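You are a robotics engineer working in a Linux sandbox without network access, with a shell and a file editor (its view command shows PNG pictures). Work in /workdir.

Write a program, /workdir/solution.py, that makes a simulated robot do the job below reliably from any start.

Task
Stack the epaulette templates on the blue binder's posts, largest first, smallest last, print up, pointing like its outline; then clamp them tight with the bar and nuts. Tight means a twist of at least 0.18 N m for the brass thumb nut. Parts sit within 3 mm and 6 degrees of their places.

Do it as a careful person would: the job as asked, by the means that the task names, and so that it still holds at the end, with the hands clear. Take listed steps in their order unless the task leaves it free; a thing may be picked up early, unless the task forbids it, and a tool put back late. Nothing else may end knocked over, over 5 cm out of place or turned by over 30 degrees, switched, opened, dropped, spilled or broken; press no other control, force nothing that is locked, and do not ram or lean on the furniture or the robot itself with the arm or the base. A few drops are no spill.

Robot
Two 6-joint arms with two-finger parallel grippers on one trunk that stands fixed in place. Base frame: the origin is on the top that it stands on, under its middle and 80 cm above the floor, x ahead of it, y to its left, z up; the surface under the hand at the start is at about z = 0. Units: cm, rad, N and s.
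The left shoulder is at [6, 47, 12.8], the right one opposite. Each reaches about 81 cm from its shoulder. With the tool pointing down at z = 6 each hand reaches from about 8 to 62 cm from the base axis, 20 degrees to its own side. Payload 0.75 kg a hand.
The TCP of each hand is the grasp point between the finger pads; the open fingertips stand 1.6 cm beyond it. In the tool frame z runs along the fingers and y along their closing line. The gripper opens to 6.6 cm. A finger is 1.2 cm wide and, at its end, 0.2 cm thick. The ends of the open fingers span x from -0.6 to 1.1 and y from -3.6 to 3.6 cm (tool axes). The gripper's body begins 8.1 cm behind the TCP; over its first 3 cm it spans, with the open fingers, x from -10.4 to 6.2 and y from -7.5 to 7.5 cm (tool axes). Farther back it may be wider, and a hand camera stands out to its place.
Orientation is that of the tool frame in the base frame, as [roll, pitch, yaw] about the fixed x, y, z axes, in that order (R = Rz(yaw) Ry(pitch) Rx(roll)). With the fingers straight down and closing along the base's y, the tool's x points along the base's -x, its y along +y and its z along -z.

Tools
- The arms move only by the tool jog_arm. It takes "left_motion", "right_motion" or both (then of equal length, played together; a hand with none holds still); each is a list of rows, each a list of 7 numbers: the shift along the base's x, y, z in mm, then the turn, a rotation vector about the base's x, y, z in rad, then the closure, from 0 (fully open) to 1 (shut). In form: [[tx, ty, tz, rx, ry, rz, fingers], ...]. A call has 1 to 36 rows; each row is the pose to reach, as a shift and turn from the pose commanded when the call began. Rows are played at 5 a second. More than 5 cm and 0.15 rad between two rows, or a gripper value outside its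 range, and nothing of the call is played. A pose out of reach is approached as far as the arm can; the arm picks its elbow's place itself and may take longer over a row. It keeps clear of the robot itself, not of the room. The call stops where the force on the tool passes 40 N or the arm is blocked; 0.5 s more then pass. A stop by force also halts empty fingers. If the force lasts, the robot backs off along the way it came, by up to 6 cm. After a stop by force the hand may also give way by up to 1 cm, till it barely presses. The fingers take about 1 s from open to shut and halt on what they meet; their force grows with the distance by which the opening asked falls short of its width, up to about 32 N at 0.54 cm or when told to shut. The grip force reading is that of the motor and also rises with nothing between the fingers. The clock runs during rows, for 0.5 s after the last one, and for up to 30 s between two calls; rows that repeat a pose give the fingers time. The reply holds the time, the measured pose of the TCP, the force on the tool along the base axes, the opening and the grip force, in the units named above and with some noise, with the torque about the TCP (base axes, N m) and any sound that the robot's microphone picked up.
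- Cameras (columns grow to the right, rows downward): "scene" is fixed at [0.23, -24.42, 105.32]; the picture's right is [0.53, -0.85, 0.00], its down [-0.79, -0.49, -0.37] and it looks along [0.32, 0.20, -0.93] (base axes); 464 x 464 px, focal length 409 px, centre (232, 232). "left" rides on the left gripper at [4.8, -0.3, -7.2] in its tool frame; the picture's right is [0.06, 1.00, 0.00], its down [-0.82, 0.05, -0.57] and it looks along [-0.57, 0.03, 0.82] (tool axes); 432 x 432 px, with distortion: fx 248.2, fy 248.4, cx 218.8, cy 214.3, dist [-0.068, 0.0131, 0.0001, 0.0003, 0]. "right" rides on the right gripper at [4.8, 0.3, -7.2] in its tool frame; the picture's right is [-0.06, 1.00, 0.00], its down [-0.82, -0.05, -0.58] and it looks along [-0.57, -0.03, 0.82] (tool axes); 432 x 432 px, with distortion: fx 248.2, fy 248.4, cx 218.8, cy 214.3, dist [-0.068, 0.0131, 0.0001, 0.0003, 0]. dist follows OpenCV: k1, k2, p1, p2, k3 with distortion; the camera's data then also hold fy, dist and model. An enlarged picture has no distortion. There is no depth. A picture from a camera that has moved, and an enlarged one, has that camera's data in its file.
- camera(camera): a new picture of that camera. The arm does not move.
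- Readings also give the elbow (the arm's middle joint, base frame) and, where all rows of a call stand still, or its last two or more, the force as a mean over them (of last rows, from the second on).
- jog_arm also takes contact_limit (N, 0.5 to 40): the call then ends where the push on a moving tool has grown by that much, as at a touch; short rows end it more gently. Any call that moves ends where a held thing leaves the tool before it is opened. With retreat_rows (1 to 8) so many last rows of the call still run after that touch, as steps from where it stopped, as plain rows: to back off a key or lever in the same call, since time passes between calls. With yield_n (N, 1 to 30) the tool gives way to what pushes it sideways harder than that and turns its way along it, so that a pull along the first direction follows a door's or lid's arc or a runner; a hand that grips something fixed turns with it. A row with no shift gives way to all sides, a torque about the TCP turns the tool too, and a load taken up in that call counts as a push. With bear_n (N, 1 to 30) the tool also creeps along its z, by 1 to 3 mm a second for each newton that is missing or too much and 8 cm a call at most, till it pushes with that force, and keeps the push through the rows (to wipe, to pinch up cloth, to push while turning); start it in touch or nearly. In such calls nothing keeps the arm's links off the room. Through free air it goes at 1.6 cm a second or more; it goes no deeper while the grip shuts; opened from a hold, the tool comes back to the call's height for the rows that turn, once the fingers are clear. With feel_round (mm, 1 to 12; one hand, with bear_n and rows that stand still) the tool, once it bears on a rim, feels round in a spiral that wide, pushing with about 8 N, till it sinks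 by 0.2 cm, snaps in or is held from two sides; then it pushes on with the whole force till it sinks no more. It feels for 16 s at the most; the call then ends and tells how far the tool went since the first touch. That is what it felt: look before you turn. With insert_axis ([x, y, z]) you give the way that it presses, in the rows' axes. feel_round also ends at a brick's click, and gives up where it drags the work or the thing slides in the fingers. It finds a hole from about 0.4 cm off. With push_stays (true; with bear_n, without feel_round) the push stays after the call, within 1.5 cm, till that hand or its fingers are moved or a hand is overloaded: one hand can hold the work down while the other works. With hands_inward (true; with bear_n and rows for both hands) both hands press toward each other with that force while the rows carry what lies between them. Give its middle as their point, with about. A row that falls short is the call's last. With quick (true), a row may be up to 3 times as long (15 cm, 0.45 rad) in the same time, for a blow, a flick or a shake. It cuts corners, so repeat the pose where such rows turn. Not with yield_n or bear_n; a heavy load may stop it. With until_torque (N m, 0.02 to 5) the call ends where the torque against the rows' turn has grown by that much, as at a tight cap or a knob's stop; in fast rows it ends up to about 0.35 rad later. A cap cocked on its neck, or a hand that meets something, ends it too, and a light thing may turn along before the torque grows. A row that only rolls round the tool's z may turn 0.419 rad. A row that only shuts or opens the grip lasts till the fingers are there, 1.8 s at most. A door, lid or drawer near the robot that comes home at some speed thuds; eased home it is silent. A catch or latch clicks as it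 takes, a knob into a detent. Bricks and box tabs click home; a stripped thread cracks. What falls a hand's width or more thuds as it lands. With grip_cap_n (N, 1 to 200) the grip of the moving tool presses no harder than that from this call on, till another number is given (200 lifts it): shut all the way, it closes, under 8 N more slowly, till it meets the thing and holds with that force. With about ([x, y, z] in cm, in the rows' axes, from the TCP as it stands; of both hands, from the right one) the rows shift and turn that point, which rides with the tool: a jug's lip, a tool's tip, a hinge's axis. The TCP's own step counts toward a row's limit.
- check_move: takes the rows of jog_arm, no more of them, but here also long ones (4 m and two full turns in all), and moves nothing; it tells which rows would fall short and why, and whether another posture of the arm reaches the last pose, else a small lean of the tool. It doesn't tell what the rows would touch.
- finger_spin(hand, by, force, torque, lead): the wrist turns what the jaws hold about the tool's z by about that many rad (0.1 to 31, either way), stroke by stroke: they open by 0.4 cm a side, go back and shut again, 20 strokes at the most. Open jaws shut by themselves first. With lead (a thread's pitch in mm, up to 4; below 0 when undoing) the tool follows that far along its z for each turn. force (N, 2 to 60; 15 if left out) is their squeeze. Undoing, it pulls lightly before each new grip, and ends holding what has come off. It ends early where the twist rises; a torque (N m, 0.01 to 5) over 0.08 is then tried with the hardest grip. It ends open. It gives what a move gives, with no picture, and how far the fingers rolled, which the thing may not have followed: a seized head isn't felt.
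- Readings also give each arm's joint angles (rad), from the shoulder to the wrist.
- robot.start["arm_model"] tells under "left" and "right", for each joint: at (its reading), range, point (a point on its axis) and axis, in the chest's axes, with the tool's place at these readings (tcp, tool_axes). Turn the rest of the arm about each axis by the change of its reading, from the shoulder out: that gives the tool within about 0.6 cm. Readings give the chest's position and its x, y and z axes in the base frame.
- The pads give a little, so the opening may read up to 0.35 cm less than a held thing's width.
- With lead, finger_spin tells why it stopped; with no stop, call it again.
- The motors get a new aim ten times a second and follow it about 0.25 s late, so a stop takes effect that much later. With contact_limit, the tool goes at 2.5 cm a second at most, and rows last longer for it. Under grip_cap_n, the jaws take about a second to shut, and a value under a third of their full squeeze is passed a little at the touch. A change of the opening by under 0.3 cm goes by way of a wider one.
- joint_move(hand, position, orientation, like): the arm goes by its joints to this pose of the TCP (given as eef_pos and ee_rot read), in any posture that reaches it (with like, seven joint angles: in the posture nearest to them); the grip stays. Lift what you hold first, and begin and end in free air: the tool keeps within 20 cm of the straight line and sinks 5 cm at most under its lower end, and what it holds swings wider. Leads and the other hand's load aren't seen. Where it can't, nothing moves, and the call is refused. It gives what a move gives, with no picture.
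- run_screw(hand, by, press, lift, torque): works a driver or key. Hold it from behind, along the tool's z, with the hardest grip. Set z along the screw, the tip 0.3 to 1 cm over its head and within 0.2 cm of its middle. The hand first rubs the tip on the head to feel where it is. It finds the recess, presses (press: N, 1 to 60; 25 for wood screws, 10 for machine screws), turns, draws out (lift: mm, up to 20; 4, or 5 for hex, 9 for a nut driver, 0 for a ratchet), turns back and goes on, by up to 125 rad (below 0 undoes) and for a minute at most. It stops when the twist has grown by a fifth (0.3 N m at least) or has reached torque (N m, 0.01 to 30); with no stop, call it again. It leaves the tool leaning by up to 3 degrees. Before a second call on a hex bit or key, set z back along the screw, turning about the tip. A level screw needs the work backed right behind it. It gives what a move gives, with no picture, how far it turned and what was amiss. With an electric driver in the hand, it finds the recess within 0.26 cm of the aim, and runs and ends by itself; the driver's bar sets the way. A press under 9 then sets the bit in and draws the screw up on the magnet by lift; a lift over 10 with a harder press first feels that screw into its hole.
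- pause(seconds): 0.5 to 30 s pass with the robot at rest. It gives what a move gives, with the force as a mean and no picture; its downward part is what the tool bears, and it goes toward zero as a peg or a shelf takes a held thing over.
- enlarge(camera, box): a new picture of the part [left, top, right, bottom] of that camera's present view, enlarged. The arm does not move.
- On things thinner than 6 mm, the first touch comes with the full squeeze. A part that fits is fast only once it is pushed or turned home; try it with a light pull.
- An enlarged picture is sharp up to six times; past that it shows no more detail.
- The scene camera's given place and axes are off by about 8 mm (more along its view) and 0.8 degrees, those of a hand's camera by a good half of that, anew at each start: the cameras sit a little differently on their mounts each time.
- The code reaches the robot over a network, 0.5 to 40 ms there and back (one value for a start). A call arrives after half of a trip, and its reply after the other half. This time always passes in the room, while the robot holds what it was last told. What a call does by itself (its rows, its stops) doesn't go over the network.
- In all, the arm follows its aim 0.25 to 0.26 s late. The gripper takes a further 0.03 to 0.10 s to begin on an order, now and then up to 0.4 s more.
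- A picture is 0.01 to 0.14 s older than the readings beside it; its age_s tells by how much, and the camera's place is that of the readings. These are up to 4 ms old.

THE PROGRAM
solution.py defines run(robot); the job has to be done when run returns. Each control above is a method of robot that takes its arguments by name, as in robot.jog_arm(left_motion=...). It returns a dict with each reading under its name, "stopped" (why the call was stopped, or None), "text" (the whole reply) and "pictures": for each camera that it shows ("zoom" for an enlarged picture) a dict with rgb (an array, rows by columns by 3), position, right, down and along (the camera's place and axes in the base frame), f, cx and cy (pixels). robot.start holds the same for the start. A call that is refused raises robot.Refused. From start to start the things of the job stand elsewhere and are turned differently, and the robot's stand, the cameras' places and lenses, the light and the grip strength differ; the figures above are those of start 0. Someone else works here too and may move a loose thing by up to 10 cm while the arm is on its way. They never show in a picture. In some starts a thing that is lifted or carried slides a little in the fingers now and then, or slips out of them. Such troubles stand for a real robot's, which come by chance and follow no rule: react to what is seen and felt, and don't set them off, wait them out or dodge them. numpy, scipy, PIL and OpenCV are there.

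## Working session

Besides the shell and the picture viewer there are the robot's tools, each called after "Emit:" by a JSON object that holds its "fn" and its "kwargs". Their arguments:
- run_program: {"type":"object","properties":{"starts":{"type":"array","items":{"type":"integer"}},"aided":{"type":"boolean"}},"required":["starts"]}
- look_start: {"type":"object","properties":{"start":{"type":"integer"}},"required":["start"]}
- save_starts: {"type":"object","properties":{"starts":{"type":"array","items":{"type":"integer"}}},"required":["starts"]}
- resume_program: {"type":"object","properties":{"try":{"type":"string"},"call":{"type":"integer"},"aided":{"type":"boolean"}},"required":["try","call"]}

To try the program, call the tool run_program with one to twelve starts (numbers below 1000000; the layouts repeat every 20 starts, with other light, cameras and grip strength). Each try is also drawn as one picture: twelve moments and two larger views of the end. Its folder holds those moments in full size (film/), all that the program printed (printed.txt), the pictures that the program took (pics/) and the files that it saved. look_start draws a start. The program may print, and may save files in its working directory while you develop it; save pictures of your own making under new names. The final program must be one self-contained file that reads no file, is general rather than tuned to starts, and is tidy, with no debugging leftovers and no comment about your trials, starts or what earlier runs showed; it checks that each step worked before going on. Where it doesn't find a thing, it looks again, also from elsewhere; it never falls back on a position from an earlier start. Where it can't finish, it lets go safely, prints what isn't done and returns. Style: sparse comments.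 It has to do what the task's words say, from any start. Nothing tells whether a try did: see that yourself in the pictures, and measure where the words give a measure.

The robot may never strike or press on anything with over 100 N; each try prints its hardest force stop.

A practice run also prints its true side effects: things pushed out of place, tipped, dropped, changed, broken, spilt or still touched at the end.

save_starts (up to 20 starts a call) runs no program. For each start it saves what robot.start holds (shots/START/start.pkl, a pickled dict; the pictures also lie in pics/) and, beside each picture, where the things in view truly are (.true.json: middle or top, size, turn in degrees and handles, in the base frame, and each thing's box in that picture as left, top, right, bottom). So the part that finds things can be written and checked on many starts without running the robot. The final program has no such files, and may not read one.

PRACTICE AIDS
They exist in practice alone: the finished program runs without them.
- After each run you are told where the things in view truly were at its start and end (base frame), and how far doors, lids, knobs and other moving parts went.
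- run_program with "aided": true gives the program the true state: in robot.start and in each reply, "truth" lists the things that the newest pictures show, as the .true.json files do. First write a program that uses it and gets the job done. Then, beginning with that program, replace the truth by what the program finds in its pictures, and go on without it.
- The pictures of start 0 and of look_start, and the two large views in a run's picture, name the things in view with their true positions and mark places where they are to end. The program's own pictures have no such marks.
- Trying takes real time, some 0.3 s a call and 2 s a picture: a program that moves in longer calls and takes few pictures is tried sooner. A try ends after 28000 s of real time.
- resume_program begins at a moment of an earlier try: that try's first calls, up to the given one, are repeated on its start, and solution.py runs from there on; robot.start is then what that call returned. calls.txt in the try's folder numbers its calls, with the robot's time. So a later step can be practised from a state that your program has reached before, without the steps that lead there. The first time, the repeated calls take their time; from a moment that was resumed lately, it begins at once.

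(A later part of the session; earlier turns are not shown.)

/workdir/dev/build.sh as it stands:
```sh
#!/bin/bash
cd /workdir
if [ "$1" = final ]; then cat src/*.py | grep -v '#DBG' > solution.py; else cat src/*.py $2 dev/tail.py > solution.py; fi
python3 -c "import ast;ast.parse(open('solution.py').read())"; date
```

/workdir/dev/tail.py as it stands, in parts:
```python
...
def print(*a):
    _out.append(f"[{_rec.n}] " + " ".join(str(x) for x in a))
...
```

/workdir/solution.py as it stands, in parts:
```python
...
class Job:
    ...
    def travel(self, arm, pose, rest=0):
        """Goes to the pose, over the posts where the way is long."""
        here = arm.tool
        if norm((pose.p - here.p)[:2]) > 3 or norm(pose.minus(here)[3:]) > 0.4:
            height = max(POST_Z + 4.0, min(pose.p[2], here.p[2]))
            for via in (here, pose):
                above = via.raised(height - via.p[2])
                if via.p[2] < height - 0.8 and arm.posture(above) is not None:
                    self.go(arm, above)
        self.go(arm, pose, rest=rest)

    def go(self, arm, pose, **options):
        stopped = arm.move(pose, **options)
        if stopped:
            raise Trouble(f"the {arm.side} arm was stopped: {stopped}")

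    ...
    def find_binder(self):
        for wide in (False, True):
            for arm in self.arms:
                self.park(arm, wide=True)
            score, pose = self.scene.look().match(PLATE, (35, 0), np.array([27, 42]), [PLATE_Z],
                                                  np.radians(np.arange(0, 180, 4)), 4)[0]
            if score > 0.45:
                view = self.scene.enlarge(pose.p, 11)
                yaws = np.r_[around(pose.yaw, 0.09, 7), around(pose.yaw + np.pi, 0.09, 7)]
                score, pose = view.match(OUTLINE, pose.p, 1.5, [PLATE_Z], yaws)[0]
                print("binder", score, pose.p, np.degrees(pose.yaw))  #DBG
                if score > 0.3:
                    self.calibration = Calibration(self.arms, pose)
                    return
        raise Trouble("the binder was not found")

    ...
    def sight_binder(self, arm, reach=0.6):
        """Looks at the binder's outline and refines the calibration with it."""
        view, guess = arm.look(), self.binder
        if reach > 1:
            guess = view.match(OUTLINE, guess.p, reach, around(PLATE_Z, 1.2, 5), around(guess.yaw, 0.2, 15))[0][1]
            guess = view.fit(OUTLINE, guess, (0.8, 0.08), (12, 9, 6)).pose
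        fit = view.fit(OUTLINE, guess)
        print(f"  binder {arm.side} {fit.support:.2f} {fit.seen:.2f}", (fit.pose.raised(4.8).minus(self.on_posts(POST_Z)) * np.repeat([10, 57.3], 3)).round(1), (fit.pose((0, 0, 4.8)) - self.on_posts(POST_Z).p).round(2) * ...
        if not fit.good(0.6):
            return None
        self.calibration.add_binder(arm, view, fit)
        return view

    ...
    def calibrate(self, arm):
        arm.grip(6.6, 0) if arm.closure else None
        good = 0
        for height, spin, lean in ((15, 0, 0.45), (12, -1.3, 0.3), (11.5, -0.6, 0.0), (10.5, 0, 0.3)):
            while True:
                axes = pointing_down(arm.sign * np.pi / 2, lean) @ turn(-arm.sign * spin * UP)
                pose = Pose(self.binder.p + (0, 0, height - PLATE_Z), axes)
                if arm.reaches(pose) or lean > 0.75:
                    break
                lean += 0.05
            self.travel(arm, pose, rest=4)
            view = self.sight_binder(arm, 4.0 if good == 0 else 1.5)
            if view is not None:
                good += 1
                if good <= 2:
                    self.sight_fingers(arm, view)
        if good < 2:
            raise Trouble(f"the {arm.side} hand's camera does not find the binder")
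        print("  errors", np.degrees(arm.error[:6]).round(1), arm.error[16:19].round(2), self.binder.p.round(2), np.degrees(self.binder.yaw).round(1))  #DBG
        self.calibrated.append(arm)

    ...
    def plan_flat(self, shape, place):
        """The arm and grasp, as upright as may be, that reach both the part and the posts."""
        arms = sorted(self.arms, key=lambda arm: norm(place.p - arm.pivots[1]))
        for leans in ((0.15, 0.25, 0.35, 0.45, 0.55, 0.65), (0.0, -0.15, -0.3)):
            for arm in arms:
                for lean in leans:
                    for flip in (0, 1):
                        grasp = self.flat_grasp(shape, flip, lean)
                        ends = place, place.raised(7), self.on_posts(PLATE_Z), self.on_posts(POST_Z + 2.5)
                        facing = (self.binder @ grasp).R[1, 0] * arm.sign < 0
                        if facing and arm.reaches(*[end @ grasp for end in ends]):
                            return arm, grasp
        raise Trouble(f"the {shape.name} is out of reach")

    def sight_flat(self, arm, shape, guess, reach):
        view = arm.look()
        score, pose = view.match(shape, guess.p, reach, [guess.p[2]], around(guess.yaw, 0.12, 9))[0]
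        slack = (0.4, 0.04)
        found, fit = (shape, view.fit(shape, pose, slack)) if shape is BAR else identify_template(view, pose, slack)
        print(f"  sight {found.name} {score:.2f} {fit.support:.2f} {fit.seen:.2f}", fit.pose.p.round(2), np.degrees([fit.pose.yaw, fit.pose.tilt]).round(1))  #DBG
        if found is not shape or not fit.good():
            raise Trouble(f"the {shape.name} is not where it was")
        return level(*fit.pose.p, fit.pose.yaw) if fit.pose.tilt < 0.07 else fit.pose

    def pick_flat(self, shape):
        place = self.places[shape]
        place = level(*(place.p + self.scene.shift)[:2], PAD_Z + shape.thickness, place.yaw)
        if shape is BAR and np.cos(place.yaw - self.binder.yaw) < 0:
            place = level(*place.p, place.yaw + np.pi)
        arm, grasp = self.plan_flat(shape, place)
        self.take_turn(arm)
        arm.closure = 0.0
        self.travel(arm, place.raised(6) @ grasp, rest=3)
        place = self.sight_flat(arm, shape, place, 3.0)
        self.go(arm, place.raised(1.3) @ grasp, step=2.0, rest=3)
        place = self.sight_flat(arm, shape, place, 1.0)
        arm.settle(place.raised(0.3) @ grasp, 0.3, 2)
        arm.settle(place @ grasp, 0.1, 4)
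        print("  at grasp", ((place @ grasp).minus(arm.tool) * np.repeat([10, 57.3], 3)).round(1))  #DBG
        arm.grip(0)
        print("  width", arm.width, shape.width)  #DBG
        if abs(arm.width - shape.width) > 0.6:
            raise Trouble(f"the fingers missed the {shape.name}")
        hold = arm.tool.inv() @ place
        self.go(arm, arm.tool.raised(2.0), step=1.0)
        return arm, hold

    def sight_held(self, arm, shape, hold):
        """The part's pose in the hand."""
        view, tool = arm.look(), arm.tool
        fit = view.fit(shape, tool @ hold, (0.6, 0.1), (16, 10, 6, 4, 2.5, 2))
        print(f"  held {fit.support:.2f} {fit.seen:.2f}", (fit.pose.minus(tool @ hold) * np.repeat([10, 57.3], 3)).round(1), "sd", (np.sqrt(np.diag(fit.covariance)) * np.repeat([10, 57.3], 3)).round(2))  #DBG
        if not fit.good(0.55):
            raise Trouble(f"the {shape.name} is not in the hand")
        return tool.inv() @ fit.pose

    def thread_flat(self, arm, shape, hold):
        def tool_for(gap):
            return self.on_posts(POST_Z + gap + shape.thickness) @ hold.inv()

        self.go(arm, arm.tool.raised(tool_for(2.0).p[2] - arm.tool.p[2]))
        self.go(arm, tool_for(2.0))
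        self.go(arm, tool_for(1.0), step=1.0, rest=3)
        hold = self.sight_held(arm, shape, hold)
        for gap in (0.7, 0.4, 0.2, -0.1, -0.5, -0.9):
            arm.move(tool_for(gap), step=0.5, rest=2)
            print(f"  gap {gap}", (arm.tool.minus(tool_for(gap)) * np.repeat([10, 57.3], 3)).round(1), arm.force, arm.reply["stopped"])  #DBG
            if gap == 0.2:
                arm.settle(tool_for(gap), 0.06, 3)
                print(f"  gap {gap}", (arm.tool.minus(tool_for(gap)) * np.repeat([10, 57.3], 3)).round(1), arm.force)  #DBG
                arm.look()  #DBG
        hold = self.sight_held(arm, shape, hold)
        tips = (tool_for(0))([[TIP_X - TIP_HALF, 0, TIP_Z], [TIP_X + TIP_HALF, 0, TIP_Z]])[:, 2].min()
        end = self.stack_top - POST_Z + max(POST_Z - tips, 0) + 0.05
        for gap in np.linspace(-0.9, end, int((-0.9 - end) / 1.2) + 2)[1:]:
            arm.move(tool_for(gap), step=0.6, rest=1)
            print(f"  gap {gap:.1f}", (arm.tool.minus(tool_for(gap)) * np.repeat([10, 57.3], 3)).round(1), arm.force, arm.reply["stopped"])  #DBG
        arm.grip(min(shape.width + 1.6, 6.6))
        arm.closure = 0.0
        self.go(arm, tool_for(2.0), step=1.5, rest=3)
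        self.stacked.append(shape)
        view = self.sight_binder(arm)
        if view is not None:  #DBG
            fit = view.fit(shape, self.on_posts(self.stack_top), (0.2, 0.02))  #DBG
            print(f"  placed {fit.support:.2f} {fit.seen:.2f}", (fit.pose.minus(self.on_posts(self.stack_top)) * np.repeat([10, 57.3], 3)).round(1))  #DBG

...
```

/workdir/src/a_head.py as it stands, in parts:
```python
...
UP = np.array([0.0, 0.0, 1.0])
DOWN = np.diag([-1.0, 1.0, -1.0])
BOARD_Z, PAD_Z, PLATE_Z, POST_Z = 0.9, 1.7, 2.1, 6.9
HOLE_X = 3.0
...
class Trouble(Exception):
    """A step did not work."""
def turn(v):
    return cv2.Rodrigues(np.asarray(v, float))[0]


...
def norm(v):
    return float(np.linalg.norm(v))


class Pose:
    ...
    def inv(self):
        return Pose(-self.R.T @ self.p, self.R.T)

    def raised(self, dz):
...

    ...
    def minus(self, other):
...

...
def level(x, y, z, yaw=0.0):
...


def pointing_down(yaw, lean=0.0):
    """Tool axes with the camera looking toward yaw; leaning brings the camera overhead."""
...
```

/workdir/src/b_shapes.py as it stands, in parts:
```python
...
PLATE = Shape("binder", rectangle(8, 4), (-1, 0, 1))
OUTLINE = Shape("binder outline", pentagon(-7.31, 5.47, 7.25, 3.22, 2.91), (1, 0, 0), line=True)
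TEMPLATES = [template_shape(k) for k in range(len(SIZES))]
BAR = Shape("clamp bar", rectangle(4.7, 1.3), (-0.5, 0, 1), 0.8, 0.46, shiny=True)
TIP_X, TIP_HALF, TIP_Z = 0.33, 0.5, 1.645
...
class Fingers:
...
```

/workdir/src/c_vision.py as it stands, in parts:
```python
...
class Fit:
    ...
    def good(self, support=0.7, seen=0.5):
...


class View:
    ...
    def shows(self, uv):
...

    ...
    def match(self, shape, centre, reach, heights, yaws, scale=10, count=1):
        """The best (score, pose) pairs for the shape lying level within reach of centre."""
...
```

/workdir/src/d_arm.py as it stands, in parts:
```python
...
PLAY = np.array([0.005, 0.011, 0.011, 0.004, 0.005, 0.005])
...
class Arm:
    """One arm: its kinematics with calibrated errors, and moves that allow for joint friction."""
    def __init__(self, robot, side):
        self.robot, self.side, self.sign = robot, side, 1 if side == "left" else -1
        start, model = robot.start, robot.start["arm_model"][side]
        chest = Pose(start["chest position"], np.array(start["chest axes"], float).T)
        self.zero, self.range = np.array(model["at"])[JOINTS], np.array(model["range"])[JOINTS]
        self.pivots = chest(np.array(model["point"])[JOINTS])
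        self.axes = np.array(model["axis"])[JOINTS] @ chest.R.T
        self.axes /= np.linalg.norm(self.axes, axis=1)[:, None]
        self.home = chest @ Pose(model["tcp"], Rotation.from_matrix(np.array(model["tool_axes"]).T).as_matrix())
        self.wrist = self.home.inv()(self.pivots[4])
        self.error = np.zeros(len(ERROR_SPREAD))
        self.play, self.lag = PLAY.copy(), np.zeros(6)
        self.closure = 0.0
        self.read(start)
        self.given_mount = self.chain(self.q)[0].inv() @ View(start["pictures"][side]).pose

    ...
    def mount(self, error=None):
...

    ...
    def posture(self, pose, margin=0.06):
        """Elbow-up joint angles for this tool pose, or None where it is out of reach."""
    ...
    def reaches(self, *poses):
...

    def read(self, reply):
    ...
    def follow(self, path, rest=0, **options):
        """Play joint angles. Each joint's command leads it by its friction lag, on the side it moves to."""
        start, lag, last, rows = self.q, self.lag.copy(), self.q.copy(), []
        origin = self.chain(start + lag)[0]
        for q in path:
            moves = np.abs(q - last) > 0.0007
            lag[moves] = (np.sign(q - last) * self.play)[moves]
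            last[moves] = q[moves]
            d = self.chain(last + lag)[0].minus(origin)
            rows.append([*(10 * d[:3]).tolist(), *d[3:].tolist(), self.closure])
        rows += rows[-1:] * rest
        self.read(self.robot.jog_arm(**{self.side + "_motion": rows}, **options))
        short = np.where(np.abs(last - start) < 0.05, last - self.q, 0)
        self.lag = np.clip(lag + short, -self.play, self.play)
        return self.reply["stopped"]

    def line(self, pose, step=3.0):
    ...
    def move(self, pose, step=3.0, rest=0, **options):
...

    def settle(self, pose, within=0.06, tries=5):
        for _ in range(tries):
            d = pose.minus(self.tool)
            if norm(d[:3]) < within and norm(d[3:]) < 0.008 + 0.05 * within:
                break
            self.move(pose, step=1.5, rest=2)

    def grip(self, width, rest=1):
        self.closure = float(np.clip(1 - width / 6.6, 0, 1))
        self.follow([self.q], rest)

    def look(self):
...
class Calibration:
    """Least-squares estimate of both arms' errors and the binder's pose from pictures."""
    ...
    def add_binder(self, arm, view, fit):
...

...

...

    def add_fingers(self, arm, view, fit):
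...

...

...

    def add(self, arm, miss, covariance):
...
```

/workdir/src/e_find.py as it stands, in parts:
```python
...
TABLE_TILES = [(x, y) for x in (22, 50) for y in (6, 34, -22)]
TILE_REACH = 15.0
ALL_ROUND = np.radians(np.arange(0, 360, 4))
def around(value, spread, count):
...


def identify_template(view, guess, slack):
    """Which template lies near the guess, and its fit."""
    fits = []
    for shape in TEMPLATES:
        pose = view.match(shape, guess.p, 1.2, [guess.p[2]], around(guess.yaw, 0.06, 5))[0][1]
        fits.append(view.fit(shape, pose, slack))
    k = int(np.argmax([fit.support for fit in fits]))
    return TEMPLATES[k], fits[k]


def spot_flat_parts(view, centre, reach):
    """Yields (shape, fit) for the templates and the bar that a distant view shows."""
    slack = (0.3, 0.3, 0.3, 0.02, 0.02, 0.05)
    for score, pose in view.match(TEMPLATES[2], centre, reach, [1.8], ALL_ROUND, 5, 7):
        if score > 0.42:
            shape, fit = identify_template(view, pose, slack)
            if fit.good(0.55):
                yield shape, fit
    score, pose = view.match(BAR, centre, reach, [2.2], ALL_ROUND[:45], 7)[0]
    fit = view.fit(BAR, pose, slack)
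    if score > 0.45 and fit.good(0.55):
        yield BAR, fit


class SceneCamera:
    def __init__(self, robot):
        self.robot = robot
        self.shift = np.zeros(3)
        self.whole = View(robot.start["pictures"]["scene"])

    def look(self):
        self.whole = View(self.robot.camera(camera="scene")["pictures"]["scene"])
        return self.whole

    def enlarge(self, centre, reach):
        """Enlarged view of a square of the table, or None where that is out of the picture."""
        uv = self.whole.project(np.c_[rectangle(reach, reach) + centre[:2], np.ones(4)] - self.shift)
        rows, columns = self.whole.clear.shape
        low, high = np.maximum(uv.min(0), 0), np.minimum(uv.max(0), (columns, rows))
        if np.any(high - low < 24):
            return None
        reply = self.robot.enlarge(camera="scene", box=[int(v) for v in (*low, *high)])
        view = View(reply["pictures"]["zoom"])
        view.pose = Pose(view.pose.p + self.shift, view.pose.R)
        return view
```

View /tmp/m.png

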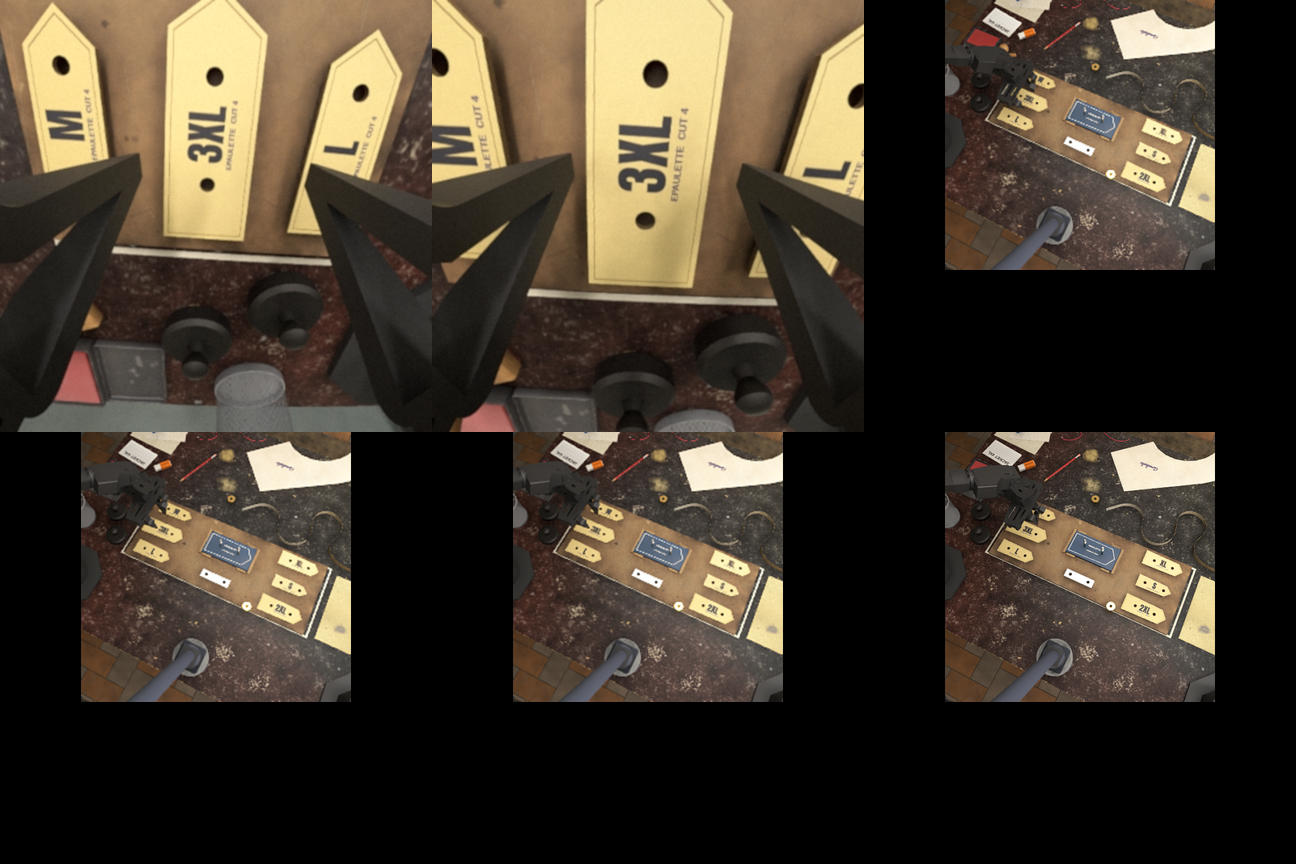

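```bash
cd /workdir
python3 - <<'E'
import re
p='src/d_arm.py'
s=open(p).read()
s=s.replace('''        short = np.where(np.abs(last - start) < 0.05, last - self.q, 0)
        self.lag = np.clip(lag + short, -self.play, self.play)
        return self.reply["stopped"]
''','''        short = np.where(np.abs(last - start) < 0.05, last - self.q, 0)
        self.lag = np.clip(lag + short, -PLAY, PLAY) * (self.reply["stopped"] is None)
        return self.reply["stopped"]
''').replace("self.play, self.lag = PLAY.copy(), np.zeros(6)","self.lag = np.zeros(6)").replace("* self.play)","* PLAY)")
open(p,'w').write(s)
p='src/e_find.py'
s=open(p).read()
a=s.index('def identify_template'); b=s.index('class SceneCamera')
s=s[:a]+'''def identify_template(view, guess, slack):
    """Which template lies near the guess, and its fit."""
    fits = []
    for shape in TEMPLATES:
        pose = view.match(shape, guess.p, 1.2, [guess.p[2]], around(guess.yaw, 0.06, 5))[0][1]
        fits.append(view.fit(shape, pose, slack))
    k = int(np.argmax([fit.support for fit in fits]))
    return TEMPLATES[k], fits[k]


def spot_flat_parts(view, centre, reach, heights=(1.8,), slack=(0.3, 0.3, 0.3, 0.02, 0.02, 0.05)):
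    """The (shape, fit) pairs of the templates and the bar that the view shows."""
    guesses = [hit for k in (1, 4) for hit in view.match(TEMPLATES[k], centre, reach, heights, ALL_ROUND, 5, 6)]
    found = []
    for score, pose in sorted(guesses, key=lambda hit: -hit[0]):
        if score > 0.36 and all(norm((pose.p - fit.pose.p)[:2]) > 3.2 for _, fit in found):
            shape, fit = identify_template(view, pose, slack)
            if fit.good(0.6):
                found.append((shape, fit))
    score, pose = view.match(BAR, centre, reach, np.add(heights, 0.4), ALL_ROUND[:45], 7)[0]
    fit = view.fit(BAR, pose, slack)
    return found + [(BAR, fit)] * (score > 0.45 and fit.good(0.55))


'''+s[b:]
open(p,'w').write(s)
E
cat > src/f_job.py <<'E'
# ---------------------------------------------------------------- the work place

class Spot:
    """Where a part was seen. Only a close look tells the templates' sizes apart for sure."""

    def __init__(self, shape, pose, sure=False):
        self.shape, self.pose, self.sure = shape, pose, sure


class Bench:
    """The arms, the cameras and what they have found."""

    def __init__(self, robot):
        self.robot = robot
        self.arms = [Arm(robot, "left"), Arm(robot, "right")]
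        self.scene = SceneCamera(robot)
        self.calibration, self.calibrated, self.busy = None, [], None
        self.spots = []

    @property
    def binder(self):
        return self.calibration.binder()

    def on_posts(self, z):
        return self.binder.raised(z - PLATE_Z)

    def travel(self, arm, pose, rest=0):
        """Goes to the pose, over the posts where the way is long."""
        here = arm.tool
        if norm((pose.p - here.p)[:2]) > 3 or norm(pose.minus(here)[3:]) > 0.4:
            height = max(POST_Z + 4.0, min(pose.p[2], here.p[2]))
            for via in (here, pose):
                above = via.raised(height - via.p[2])
                if via.p[2] < height - 0.8 and arm.posture(above) is not None:
                    arm.go(above)
        arm.go(pose, rest=rest)

    def park(self, arm, wide=False):
        if wide:
            self.travel(arm, Pose((30, 52 * arm.sign, 25), DOWN))
        else:
            self.travel(arm, Pose((28, 44 * arm.sign, 19), pointing_down(np.pi / 2 * arm.sign)))
        if self.busy is arm:
            self.busy = None

    def take_turn(self, arm):
        if self.busy not in (None, arm):
            self.park(self.busy)
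        self.busy = arm
        if arm not in self.calibrated:
            self.calibrate(arm)

    def clear_view(self):
        for arm in self.arms:
            if arm.tool.p[1] * arm.sign < 50:
                self.park(arm, wide=True)

    def find_binder(self):
        for _ in range(2):
            self.clear_view()
            score, pose = self.scene.look().match(PLATE, (35, 0), np.array([27, 42]), [PLATE_Z],
                                                  np.radians(np.arange(0, 180, 4)), 4)[0]
            if score > 0.45:
                view = self.scene.enlarge(pose.p, 11)
                yaws = np.r_[around(pose.yaw, 0.09, 7), around(pose.yaw + np.pi, 0.09, 7)]
                score, pose = view.match(OUTLINE, pose.p, 1.5, [PLATE_Z], yaws)[0]
                print("binder", score, pose.p, np.degrees(pose.yaw))  #DBG
                if score > 0.3:
                    self.calibration = Calibration(self.arms, pose)
                    return
        raise Trouble("the binder was not found")

    def sight_binder(self, arm, reach=0.6):
        """Looks at the binder's outline and refines the calibration with it."""
        view, guess = arm.look(), self.binder
        if reach > 1:
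            guess = view.match(OUTLINE, guess.p, reach, around(PLATE_Z, 1.2, 5), around(guess.yaw, 0.2, 15))[0][1]
            guess = view.fit(OUTLINE, guess, (0.8, 0.08), (12, 9, 6)).pose
        fit = view.fit(OUTLINE, guess)
        print(f"  binder {arm.side} {fit.support:.2f} {fit.seen:.2f}", (fit.pose.minus(self.binder) * np.repeat([10, 57.3], 3)).round(1), (fit.pose((0, 0, 4.8)) - self.on_posts(POST_Z).p).round(2) * 10)  #DBG
        if fit.good(0.6):
            self.calibration.add_binder(arm, view, fit)
        return view, fit.good(0.6)

    def sight_fingers(self, arm, view):
        view.clear[3:-3, 3:-3] = 1
        fit = view.fit(Fingers(arm.width), view.pose @ arm.mount().inv(), (0.5, 0.004), (24, 16, 10, 6, 4, 2.5, 2))
        if fit.good(0.6):
            self.calibration.add_fingers(arm, view, fit)

    def calibrate(self, arm):
        arm.closure, good = 0.0, 0
        for height, spin, lean in ((15, 0, 0.45), (12, -1.3, 0.3), (11.5, -0.6, 0.0), (10.5, 0, 0.3)):
            while True:
                axes = pointing_down(arm.sign * np.pi / 2, lean) @ turn(-arm.sign * spin * UP)
                pose = Pose(self.binder.p + (0, 0, height - PLATE_Z), axes)
                if arm.reaches(pose) or lean > 0.75:
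                    break
                lean += 0.05
            self.travel(arm, pose, rest=4)
            view, found = self.sight_binder(arm, 4.0 if good == 0 else 1.5)
            good += found
            if found and good <= 2:
                self.sight_fingers(arm, view)
        if good < 2:
            raise Trouble(f"the {arm.side} hand's camera does not find the binder")
        print("  errors", np.degrees(arm.error[:6]).round(1), arm.error[16:19].round(2), self.binder.p.round(2), np.degrees(self.binder.yaw).round(1))  #DBG
        self.calibrated.append(arm)
        self.scene.shift = self.binder.p - self.calibration.first.p

    def note(self, shape, pose, sure=False):
        """Keeps a sighting, unless a surer one stands for the same thing."""
        same = [spot for spot in self.spots if norm((spot.pose.p - pose.p)[:2]) < 2.0]
        if sure or not any(spot.sure for spot in same):
            print("  noted", shape.name, pose.p, f"{np.degrees(pose.yaw):.0f} {np.degrees(pose.tilt):.0f}", sure) if not same or sure else 0  #DBG
            self.spots = [spot for spot in self.spots if spot not in same] + [Spot(shape, pose, sure)]

    def survey(self):
        """Searches the table with the scene camera."""
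        self.clear_view()
        for centre in TABLE_TILES:
            view = self.scene.enlarge(centre, TILE_REACH + 6)
            if view is not None:
                for shape, fit in spot_flat_parts(view, centre, TILE_REACH):
                    self.note(shape, fit.pose)


# ---------------------------------------------------------------- templates and bar

def flat_grasp(shape, place, flip, lean):
    """Tool pose in the part's frame: tips across its width, past its lower face where there is room."""
    axes = pointing_down(flip * np.pi, lean)
    under = place.p[2] - shape.thickness
    room = under - (BOARD_Z if under > BOARD_Z - 0.4 else 0.0)
    past = -0.15 if shape is BAR else np.clip(room - 0.1, -0.02, 0.25)
    tips = np.array([0 if shape is BAR else -0.4, 0, TIP_HALF * abs(np.sin(lean)) - shape.thickness - past])
    return Pose(tips - axes @ (TIP_X, 0, TIP_Z), axes)


class Stacker:
    """Puts the templates and the bar on the posts."""

    def __init__(self, bench):
        self.bench, self.stacked = bench, []

    @property
    def top(self):
        return PLATE_Z + sum(shape.thickness for shape in self.stacked)

    def plan(self, shape, place):
        """The arm and grasp, as upright as may be, that reach both the part and the posts."""
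        bench = self.bench
        arms = sorted(bench.arms, key=lambda arm: norm(place.p - arm.pivots[1]))
        ends = place, place.raised(7), bench.on_posts(PLATE_Z), bench.on_posts(POST_Z + 2.5)
        for leans in ((0.15, 0.25, 0.35, 0.45, 0.55, 0.65), (0.0, -0.15, -0.3)):
            for arm in arms:
                for lean in leans:
                    grasp = flat_grasp(shape, place, arm.sign * np.sin(bench.binder.yaw) < 0, lean)
                    if arm.reaches(*[end @ grasp for end in ends]):
                        return arm, grasp
        raise Trouble(f"the {shape.name} is out of reach")

    def aligned(self, shape, pose):
        """The pose with noise in its tilt dropped, and the bar's ends named as at the binder."""
        if shape is BAR and np.cos(pose.yaw - self.bench.binder.yaw) < 0:
            pose = pose @ level(0, 0, 0, np.pi)
        return level(*pose.p, pose.yaw) if pose.tilt < 0.04 else pose

    def likeliest(self, shape):
        def doubt(spot):
            if spot.shape is shape:
                return -spot.sure
            if spot.sure or shape not in TEMPLATES or spot.shape not in TEMPLATES:
                return np.inf
            return abs(TEMPLATES.index(spot.shape) - TEMPLATES.index(shape) + 0.2)

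        bench = self.bench
        spots = [spot for spot in bench.spots if doubt(spot) < 2.5
                 and not (self.stacked and norm((spot.pose.p - bench.binder.p)[:2]) < 1.0)]
        return min(spots, key=doubt, default=None)

    def sight(self, view, shape, guess, reach):
        """What lies near the guess, as (shape, pose), or None."""
        heights = guess.p[2] + np.array([0.0, -0.8] if reach > 2 else [0.0])
        score, pose = view.match(shape, guess.p, reach, heights, around(guess.yaw, 0.12, 9))[0]
        slack = (0.4, 0.04)
        found, fit = (shape, view.fit(shape, pose, slack)) if shape is BAR else identify_template(view, pose, slack)
        print(f"  sight {found.name} {score:.2f} {fit.support:.2f} {fit.seen:.2f}", fit.pose.p.round(2), np.degrees([fit.pose.yaw, fit.pose.tilt]).round(1))  #DBG
        return (found, self.aligned(found, fit.pose)) if fit.good() else None

    def locate(self, shape):
        """Finds the part with a hand's camera."""
        bench = self.bench
        for search in (None, bench.survey, bench.survey):
            if search:
                search()
            for _ in range(8):
                spot = self.likeliest(shape)
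                if spot is None:
                    break
                bench.spots.remove(spot)
                guess = self.aligned(spot.shape, level(*spot.pose.p[:2], PAD_Z + shape.thickness, spot.pose.yaw))
                arm, grasp = self.plan(shape, guess)
                bench.take_turn(arm)
                arm.closure = 0.0
                bench.travel(arm, guess.raised(7) @ grasp, rest=3)
                view = arm.look()
                seen = self.sight(view, shape, guess, 2.5)
                if seen is None:
                    for other, fit in spot_flat_parts(view, guess.p, 12, (1.3, 2.1), (0.5, 0.08)):
                        bench.note(other, fit.pose, fit.good(0.85))
                    continue
                bench.note(*seen, True)
                if seen[0] is shape:
                    return seen[1]
        raise Trouble(f"the {shape.name} was not found")

    def pick(self, shape):
        bench = self.bench
        place = self.locate(shape)
        arm, grasp = self.plan(shape, place)
        bench.take_turn(arm)
        arm.aim_width(shape.width + 1.5)
        bench.travel(arm, place.raised(1.5) @ grasp, rest=3)
        seen = self.sight(arm.look(), shape, place, 1.0)
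        if seen is None or seen[0] is not shape:
            raise Trouble(f"the {shape.name} is not where it was")
        place = seen[1]
        arm.settle(place.raised(0.4) @ grasp, 0.3, 2)
        arm.settle(place @ grasp, 0.12, 3)
        print("  at grasp", ((place @ grasp).minus(arm.tool) * np.repeat([10, 57.3], 3)).round(1))  #DBG
        arm.grip(0)
        print("  width", arm.width, shape.width)  #DBG
        if abs(arm.width - shape.width) > 0.6:
            raise Trouble(f"the fingers missed the {shape.name}")
        return arm, arm.tool.inv() @ place

    def sight_held(self, arm, shape, hold):
        """The part's pose in the hand."""
        view, tool = arm.look(), arm.tool
        fit = view.fit(shape, tool @ hold, (0.6, 0.1), (16, 10, 6, 4, 2.5, 2))
        print(f"  held {fit.support:.2f} {fit.seen:.2f}", (fit.pose.minus(tool @ hold) * np.repeat([10, 57.3], 3)).round(1), "sd", (np.sqrt(np.diag(fit.covariance)) * np.repeat([10, 57.3], 3)).round(2))  #DBG
        if not fit.good(0.55):
            raise Trouble(f"the {shape.name} is not seen in the hand")
        return tool.inv() @ fit.pose

    def thread(self, arm, shape, hold):
        bench = self.bench

        def tool_for(gap):
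            return bench.on_posts(POST_Z + gap + shape.thickness) @ hold.inv()

        arm.go(arm.tool.raised(tool_for(2.0).p[2] - arm.tool.p[2]), step=2.0)
        arm.go(tool_for(2.0))
        for _ in range(4):
            arm.go(tool_for(1.0), step=1.0, rest=3)
            hold = self.sight_held(arm, shape, hold)
            for gap in (0.6, 0.3, 0.1, -0.3, -0.8):
                arm.go(tool_for(gap), step=0.4, rest=2)
                print(f"  gap {gap}", (arm.tool.minus(tool_for(gap)) * np.repeat([10, 57.3], 3)).round(1), arm.force)  #DBG
                if gap == 0.1:  #DBG
                    arm.look()  #DBG
            hold = self.sight_held(arm, shape, hold)
            holes = (arm.tool @ hold)([[-HOLE_X, 0, -shape.thickness], [HOLE_X, 0, -shape.thickness]])
            print("  holes", bench.on_posts(POST_Z).inv()(holes).ravel())  #DBG
            if holes[:, 2].max() < POST_Z - 0.4:
                break
        else:
            raise Trouble(f"the {shape.name} does not go over the posts")
        tips = tool_for(0)([[TIP_X - TIP_HALF, 0, TIP_Z], [TIP_X + TIP_HALF, 0, TIP_Z]])[:, 2].min()
        end = self.top - POST_Z + max(POST_Z - tips, 0) + 0.1
        for gap in np.linspace(-0.8, end, int((-0.8 - end) / 1.5) + 2)[1:]:
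            arm.go(tool_for(gap), step=0.6, rest=1)
            print(f"  gap {gap:.1f}", (arm.tool.minus(tool_for(gap)) * np.repeat([10, 57.3], 3)).round(1), arm.force)  #DBG
        arm.grip(shape.width + 1.5)
        arm.go(tool_for(2.0), step=1.5, rest=3)
        view, _ = bench.sight_binder(arm)
        seat = bench.on_posts(self.top + shape.thickness)
        fit = view.fit(shape, seat, (0.3, 0.03))
        print(f"  placed {fit.support:.2f} {fit.seen:.2f}", (fit.pose.minus(seat) * np.repeat([10, 57.3], 3)).round(1))  #DBG

    def stack(self, shape):
        bench = self.bench
        for _ in range(4):
            try:
                arm, hold = self.pick(shape)
                self.thread(arm, shape, hold)
            except Trouble as trouble:
                print("TROUBLE", trouble)  #DBG
                if bench.busy is not None:
                    arm = bench.busy
                    arm.grip(6.6)
                    arm.move(arm.tool.raised(max(POST_Z + 4.5 - arm.tool.p[2], 0)))
                continue
            self.stacked.append(shape)
            bench.spots = [spot for spot in bench.spots if not (spot.sure and spot.shape is shape)]
            return
        raise Trouble(f"the {shape.name} is not on the posts")


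def run(robot):
    bench = Bench(robot)
    bench.find_binder()
    bench.take_turn(bench.arms[0])
    bench.survey()
    stacker = Stacker(bench)
    for shape in TEMPLATES + [BAR]:
        print(shape.name, bench.arms[0].reply["t"], bench.arms[1].reply["t"])  #DBG
        stacker.stack(shape)
    bench.clear_view()  #DBG
    bench.scene.enlarge(bench.binder.p, 10)  #DBG


E
python3 - <<'E'
p='/workdir/src/d_arm.py'
s=open(p).read()
s=s.replace('''    def settle(self, pose''','''    def go(self, pose, **options):
        stopped = self.move(pose, **options)
        if stopped:
            raise Trouble(f"the {self.side} arm was {stopped}")

    def settle(self, pose''')
s=s.replace('''    def grip(self, width, rest=1):
        self.closure = float(np.clip(1 - width / 6.6, 0, 1))
        self.follow([self.q], rest)
''','''    def aim_width(self, width):
        """Sets the opening that the fingers take during the next move."""
        self.closure = float(np.clip(1 - width / 6.6, 0, 1))

    def grip(self, width, rest=1):
        self.aim_width(width)
        self.follow([self.q], rest)
''')
open(p,'w').write(s)
E
dev/build.sh
```

```text
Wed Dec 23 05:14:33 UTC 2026
```

Emit:
{"fn": "run_program", "kwargs": {"starts": [1,14,3,6]}}

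```text
start 1: the program ran to its end; ended at 27 s after 14 calls; force stops 0; side effects: none; picture: runs/008_start1/film.png
truly, at the start (base frame, cm): epaulette template middle [31.5, 25.8, 1.9], turned -90.0 degrees; epaulette template middle [23.5, -17.8, 1.9], turned -90.0 degrees; epaulette template middle [39.5, -17.8, 1.9], turned -90.0 degrees; epaulette template middle [23.5, 25.8, 1.9], turned -90.0 degrees; epaulette template middle [39.5, 25.8, 1.9], turned -90.0 degrees; epaulette template middle [31.5, -17.8, 1.9], turned -90.0 degrees; clamp bar middle [24.0, 4.0, 2.1], turned -90.0 degrees; brass thumb nut middle [52.6, 11.5, 0.7], turned -157.0 degrees; brass thumb nut middle [20.2, -8.3, 1.6], turned -89.0 degrees; template binder middle [34.5, 4.0, 3.9], turned -90.0 degrees; template board middle [31.5, 4.0, 0.9], turned -90.0 degrees; iron pattern weight middle [24.0, 40.0, 2.4], turned 90.0 degrees; rubber stamp middle [43.0, 41.0, 3.9], turned 115.0 degrees; iron pattern weight middle [31.5, 44.5, 2.4], turned 90.0 degrees; pencil middle [60.0, 28.0, 0.4], turned 158.0 degrees; tape measure middle [57.4, -29.7, 0.8], its own corners [[62.9, -55.5, 1.2], [50.6, 6.6, 1.6], [50.6, 6.5, 0.0], [62.8, -54.4, 0.0]], 50% lying open
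truly, at the end (base frame, cm): epaulette template middle [31.5, 25.8, 1.9], turned -90.0 degrees; epaulette template middle [23.5, -17.8, 1.9], turned -90.0 degrees; epaulette template middle [39.5, -17.8, 1.9], turned -90.0 degrees; epaulette template middle [23.5, 25.8, 1.9], turned -90.0 degrees; epaulette template middle [39.5, 25.8, 1.9], turned -90.0 degrees; epaulette template middle [31.5, -17.8, 1.9], turned -90.0 degrees; clamp bar middle [24.0, 4.0, 2.1], turned -90.0 degrees; brass thumb nut middle [52.6, 11.5, 0.7], turned -157.0 degrees; brass thumb nut middle [20.2, -8.3, 1.6], turned -89.0 degrees; pen pot middle [25.0, 54.0, 4.9], turned 90.0 degrees; iron pattern weight middle [31.5, 44.5, 2.4], turned 90.0 degrees; blank pattern card middle [31.2, -46.5, 0.1], turned 90.0 degrees; iron pattern weight middle [24.0, 40.0, 2.4], turned 90.0 degrees; rubber stamp middle [43.0, 41.0, 3.9], turned 115.0 degrees; ink pad middle [42.0, 52.5, 0.8], turned 90.0 degrees; cuff tab pattern middle [53.5, -47.9, 0.1], turned 90.0 degrees
EXC     ~~~~~~~~~~~~~~~^^^^^^^^^^^^^^^^^^^^^^^^^^
  File "solution.py", line 546, in spot_flat_parts
    return found + [(BAR, fit)] * (score > 0.45 and fit.good(0.55))
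                   ~~~~~~~~~~~~~^~~~~~~~~~~~~~~~~~~~~~~~~~~~~~~~~~~
TypeError: can't multiply sequence by non-int of type 'numpy.bool'

start 14: the program ran to its end; ended at 25 s after 14 calls; force stops 0; side effects: none; picture: runs/008_start14/film.png
truly, at the start (base frame, cm): epaulette template middle [31.5, 35.8, 1.9], turned -90.0 degrees; epaulette template middle [23.5, -7.8, 1.9], turned -90.0 degrees; epaulette template middle [39.5, -7.8, 1.9], turned -90.0 degrees; epaulette template middle [23.5, 35.8, 1.9], turned -90.0 degrees; epaulette template middle [39.5, 35.8, 1.9], turned -90.0 degrees; epaulette template middle [31.5, -7.8, 1.9], turned -90.0 degrees; clamp bar middle [24.0, 14.0, 2.1], turned -90.0 degrees; brass thumb nut middle [26.1, 3.0, 1.6], turned -33.0 degrees; brass thumb nut middle [33.8, 0.7, 1.6], turned 77.0 degrees; template binder middle [34.5, 14.0, 3.9], turned -90.0 degrees; template board middle [31.5, 14.0, 0.9], turned -90.0 degrees; iron pattern weight middle [24.0, 50.0, 2.4], turned 90.0 degrees; rubber stamp middle [43.0, 51.0, 3.9], turned 115.0 degrees; iron pattern weight middle [31.5, 54.5, 2.4], turned 90.0 degrees; pen pot middle [25.0, 64.0, 4.9], turned 90.0 degrees; eraser middle [55.0, 50.0, 0.6], turned 140.0 degrees
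truly, at the end (base frame, cm): epaulette template middle [31.5, 35.8, 1.9], turned -90.0 degrees; epaulette template middle [23.5, -7.8, 1.9], turned -90.0 degrees; epaulette template middle [39.5, -7.8, 1.9], turned -90.0 degrees; epaulette template middle [23.5, 35.8, 1.9], turned -90.0 degrees; epaulette template middle [39.5, 35.8, 1.9], turned -90.0 degrees; epaulette template middle [31.5, -7.8, 1.9], turned -90.0 degrees; clamp bar middle [24.0, 14.0, 2.1], turned -90.0 degrees; brass thumb nut middle [26.1, 3.0, 1.6], turned -33.0 degrees; brass thumb nut middle [33.8, 0.7, 1.6], turned 77.0 degrees; iron pattern weight middle [31.5, 54.5, 2.4], turned 90.0 degrees; iron pattern weight middle [24.0, 50.0, 2.4], turned 90.0 degrees; pen pot middle [25.0, 64.0, 4.9], turned 90.0 degrees; rubber stamp middle [43.0, 51.0, 3.9], turned 115.0 degrees; blank pattern card middle [31.2, -36.5, 0.1], turned 90.0 degrees; ink pad middle [42.0, 62.5, 0.8], turned 90.0 degrees; curved wooden ruler middle [53.0, -62.0, 0.4], turned 90.0 degrees
EXC     ~~~~~~~~~~~~~~~^^^^^^^^^^^^^^^^^^^^^^^^^^
  File "solution.py", line 546, in spot_flat_parts
    return found + [(BAR, fit)] * (score > 0.45 and fit.good(0.55))
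                   ~~~~~~~~~~~~~^~~~~~~~~~~~~~~~~~~~~~~~~~~~~~~~~~~
TypeError: can't multiply sequence by non-int of type 'numpy.bool'

start 3: the program ran to its end; ended at 22 s after 14 calls; force stops 0; side effects: none; picture: runs/008_start3/film.png
truly, at the start (base frame, cm): epaulette template middle [26.5, 35.8, 1.9], turned -90.0 degrees; epaulette template middle [18.5, -7.8, 1.9], turned -90.0 degrees; epaulette template middle [34.5, -7.8, 1.9], turned -90.0 degrees; epaulette template middle [18.5, 35.8, 1.9], turned -90.0 degrees; epaulette template middle [34.5, 35.8, 1.9], turned -90.0 degrees; epaulette template middle [26.5, -7.8, 1.9], turned -90.0 degrees; clamp bar middle [19.0, 14.0, 2.1], turned -90.0 degrees; brass thumb nut middle [38.2, 20.6, 1.6], turned -124.0 degrees; brass thumb nut middle [15.9, 23.8, 1.6], turned 61.0 degrees; cuff tab pattern middle [48.5, -37.9, 0.1], turned 90.0 degrees; waist tab pattern middle [49.5, -37.2, 0.3], turned 90.0 degrees; pocket facing pattern middle [49.2, -37.1, 0.2], turned 90.0 degrees; foil wrapped pen middle [55.9, -46.2, 0.5], turned 172.0 degrees; amber ballpoint pen middle [55.6, -47.2, 0.4], turned 173.0 degrees; rubber stamp middle [38.0, 51.0, 3.9], turned 115.0 degrees; blank pattern card middle [26.2, -36.5, 0.1], turned 90.0 degrees
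truly, at the end (base frame, cm): epaulette template middle [26.5, 35.8, 1.9], turned -90.0 degrees; epaulette template middle [18.5, -7.8, 1.9], turned -90.0 degrees; epaulette template middle [34.5, -7.8, 1.9], turned -90.0 degrees; epaulette template middle [18.5, 35.8, 1.9], turned -90.0 degrees; epaulette template middle [34.5, 35.8, 1.9], turned -90.0 degrees; epaulette template middle [26.5, -7.8, 1.9], turned -90.0 degrees; clamp bar middle [19.0, 14.0, 2.1], turned -90.0 degrees; brass thumb nut middle [38.2, 20.6, 1.6], turned -124.0 degrees; brass thumb nut middle [15.9, 23.8, 1.6], turned 61.0 degrees; rubber stamp middle [38.0, 51.0, 3.9], turned 115.0 degrees; iron pattern weight middle [26.5, 54.5, 2.4], turned 90.0 degrees; iron pattern weight middle [19.0, 50.0, 2.4], turned 90.0 degrees; pen pot middle [20.0, 64.0, 4.9], turned 90.0 degrees; ink pad middle [37.0, 62.5, 0.8], turned 90.0 degrees; blank pattern card middle [26.2, -36.5, 0.1], turned 90.0 degrees; eraser middle [50.0, 50.0, 0.6], turned 140.0 degrees
EXC     ~~~~~~~~~~~~~~~^^^^^^^^^^^^^^^^^^^^^^^^^^
  File "solution.py", line 546, in spot_flat_parts
    return found + [(BAR, fit)] * (score > 0.45 and fit.good(0.55))
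                   ~~~~~~~~~~~~~^~~~~~~~~~~~~~~~~~~~~~~~~~~~~~~~~~~
TypeError: can't multiply sequence by non-int of type 'numpy.bool'

start 6: the program ran to its end; ended at 23 s after 14 calls; force stops 0; side effects: none; picture: runs/008_start6/film.png
truly, at the start (base frame, cm): epaulette template middle [31.5, 30.8, 1.9], turned -90.0 degrees; epaulette template middle [23.5, -12.8, 1.9], turned -90.0 degrees; epaulette template middle [39.5, -12.8, 1.9], turned -90.0 degrees; epaulette template middle [23.5, 30.8, 1.9], turned -90.0 degrees; epaulette template middle [39.5, 30.8, 1.9], turned -90.0 degrees; epaulette template middle [31.5, -12.8, 1.9], turned -90.0 degrees; clamp bar middle [24.0, 9.0, 2.1], turned -90.0 degrees; brass thumb nut middle [47.9, 21.5, 0.7], turned 171.0 degrees; brass thumb nut middle [41.6, 16.5, 1.6], turned 73.0 degrees; blank pattern card middle [31.2, -41.5, 0.1], turned 90.0 degrees; cuff tab pattern middle [53.5, -42.9, 0.1], turned 90.0 degrees; waist tab pattern middle [54.5, -42.2, 0.3], turned 90.0 degrees; pocket facing pattern middle [54.2, -42.1, 0.2], turned 90.0 degrees; pocket flap pattern middle [56.0, -37.9, 0.4], turned 90.0 degrees; rubber stamp middle [43.0, 46.0, 3.9], turned 115.0 degrees; foil wrapped pen middle [60.9, -51.2, 0.5], turned 172.0 degrees
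truly, at the end (base frame, cm): epaulette template middle [31.5, 30.8, 1.9], turned -90.0 degrees; epaulette template middle [23.5, -12.8, 1.9], turned -90.0 degrees; epaulette template middle [39.5, -12.8, 1.9], turned -90.0 degrees; epaulette template middle [23.5, 30.8, 1.9], turned -90.0 degrees; epaulette template middle [39.5, 30.8, 1.9], turned -90.0 degrees; epaulette template middle [31.5, -12.8, 1.9], turned -90.0 degrees; clamp bar middle [24.0, 9.0, 2.1], turned -90.0 degrees; brass thumb nut middle [47.9, 21.5, 0.7], turned 171.0 degrees; brass thumb nut middle [41.6, 16.5, 1.6], turned 73.0 degrees; pen pot middle [25.0, 59.0, 4.9], turned 90.0 degrees; iron pattern weight middle [31.5, 49.5, 2.4], turned 90.0 degrees; iron pattern weight middle [24.0, 45.0, 2.4], turned 90.0 degrees; blank pattern card middle [31.2, -41.5, 0.1], turned 90.0 degrees; rubber stamp middle [43.0, 46.0, 3.9], turned 115.0 degrees; ink pad middle [42.0, 57.5, 0.8], turned 90.0 degrees; cuff tab pattern middle [53.5, -42.9, 0.1], turned 90.0 degrees
EXC     ~~~~~~~~~~~~~~~^^^^^^^^^^^^^^^^^^^^^^^^^^
  File "solution.py", line 546, in spot_flat_parts
    return found + [(BAR, fit)] * (score > 0.45 and fit.good(0.55))
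                   ~~~~~~~~~~~~~^~~~~~~~~~~~~~~~~~~~~~~~~~~~~~~~~~~
TypeError: can't multiply sequence by non-int of type 'numpy.bool'
```

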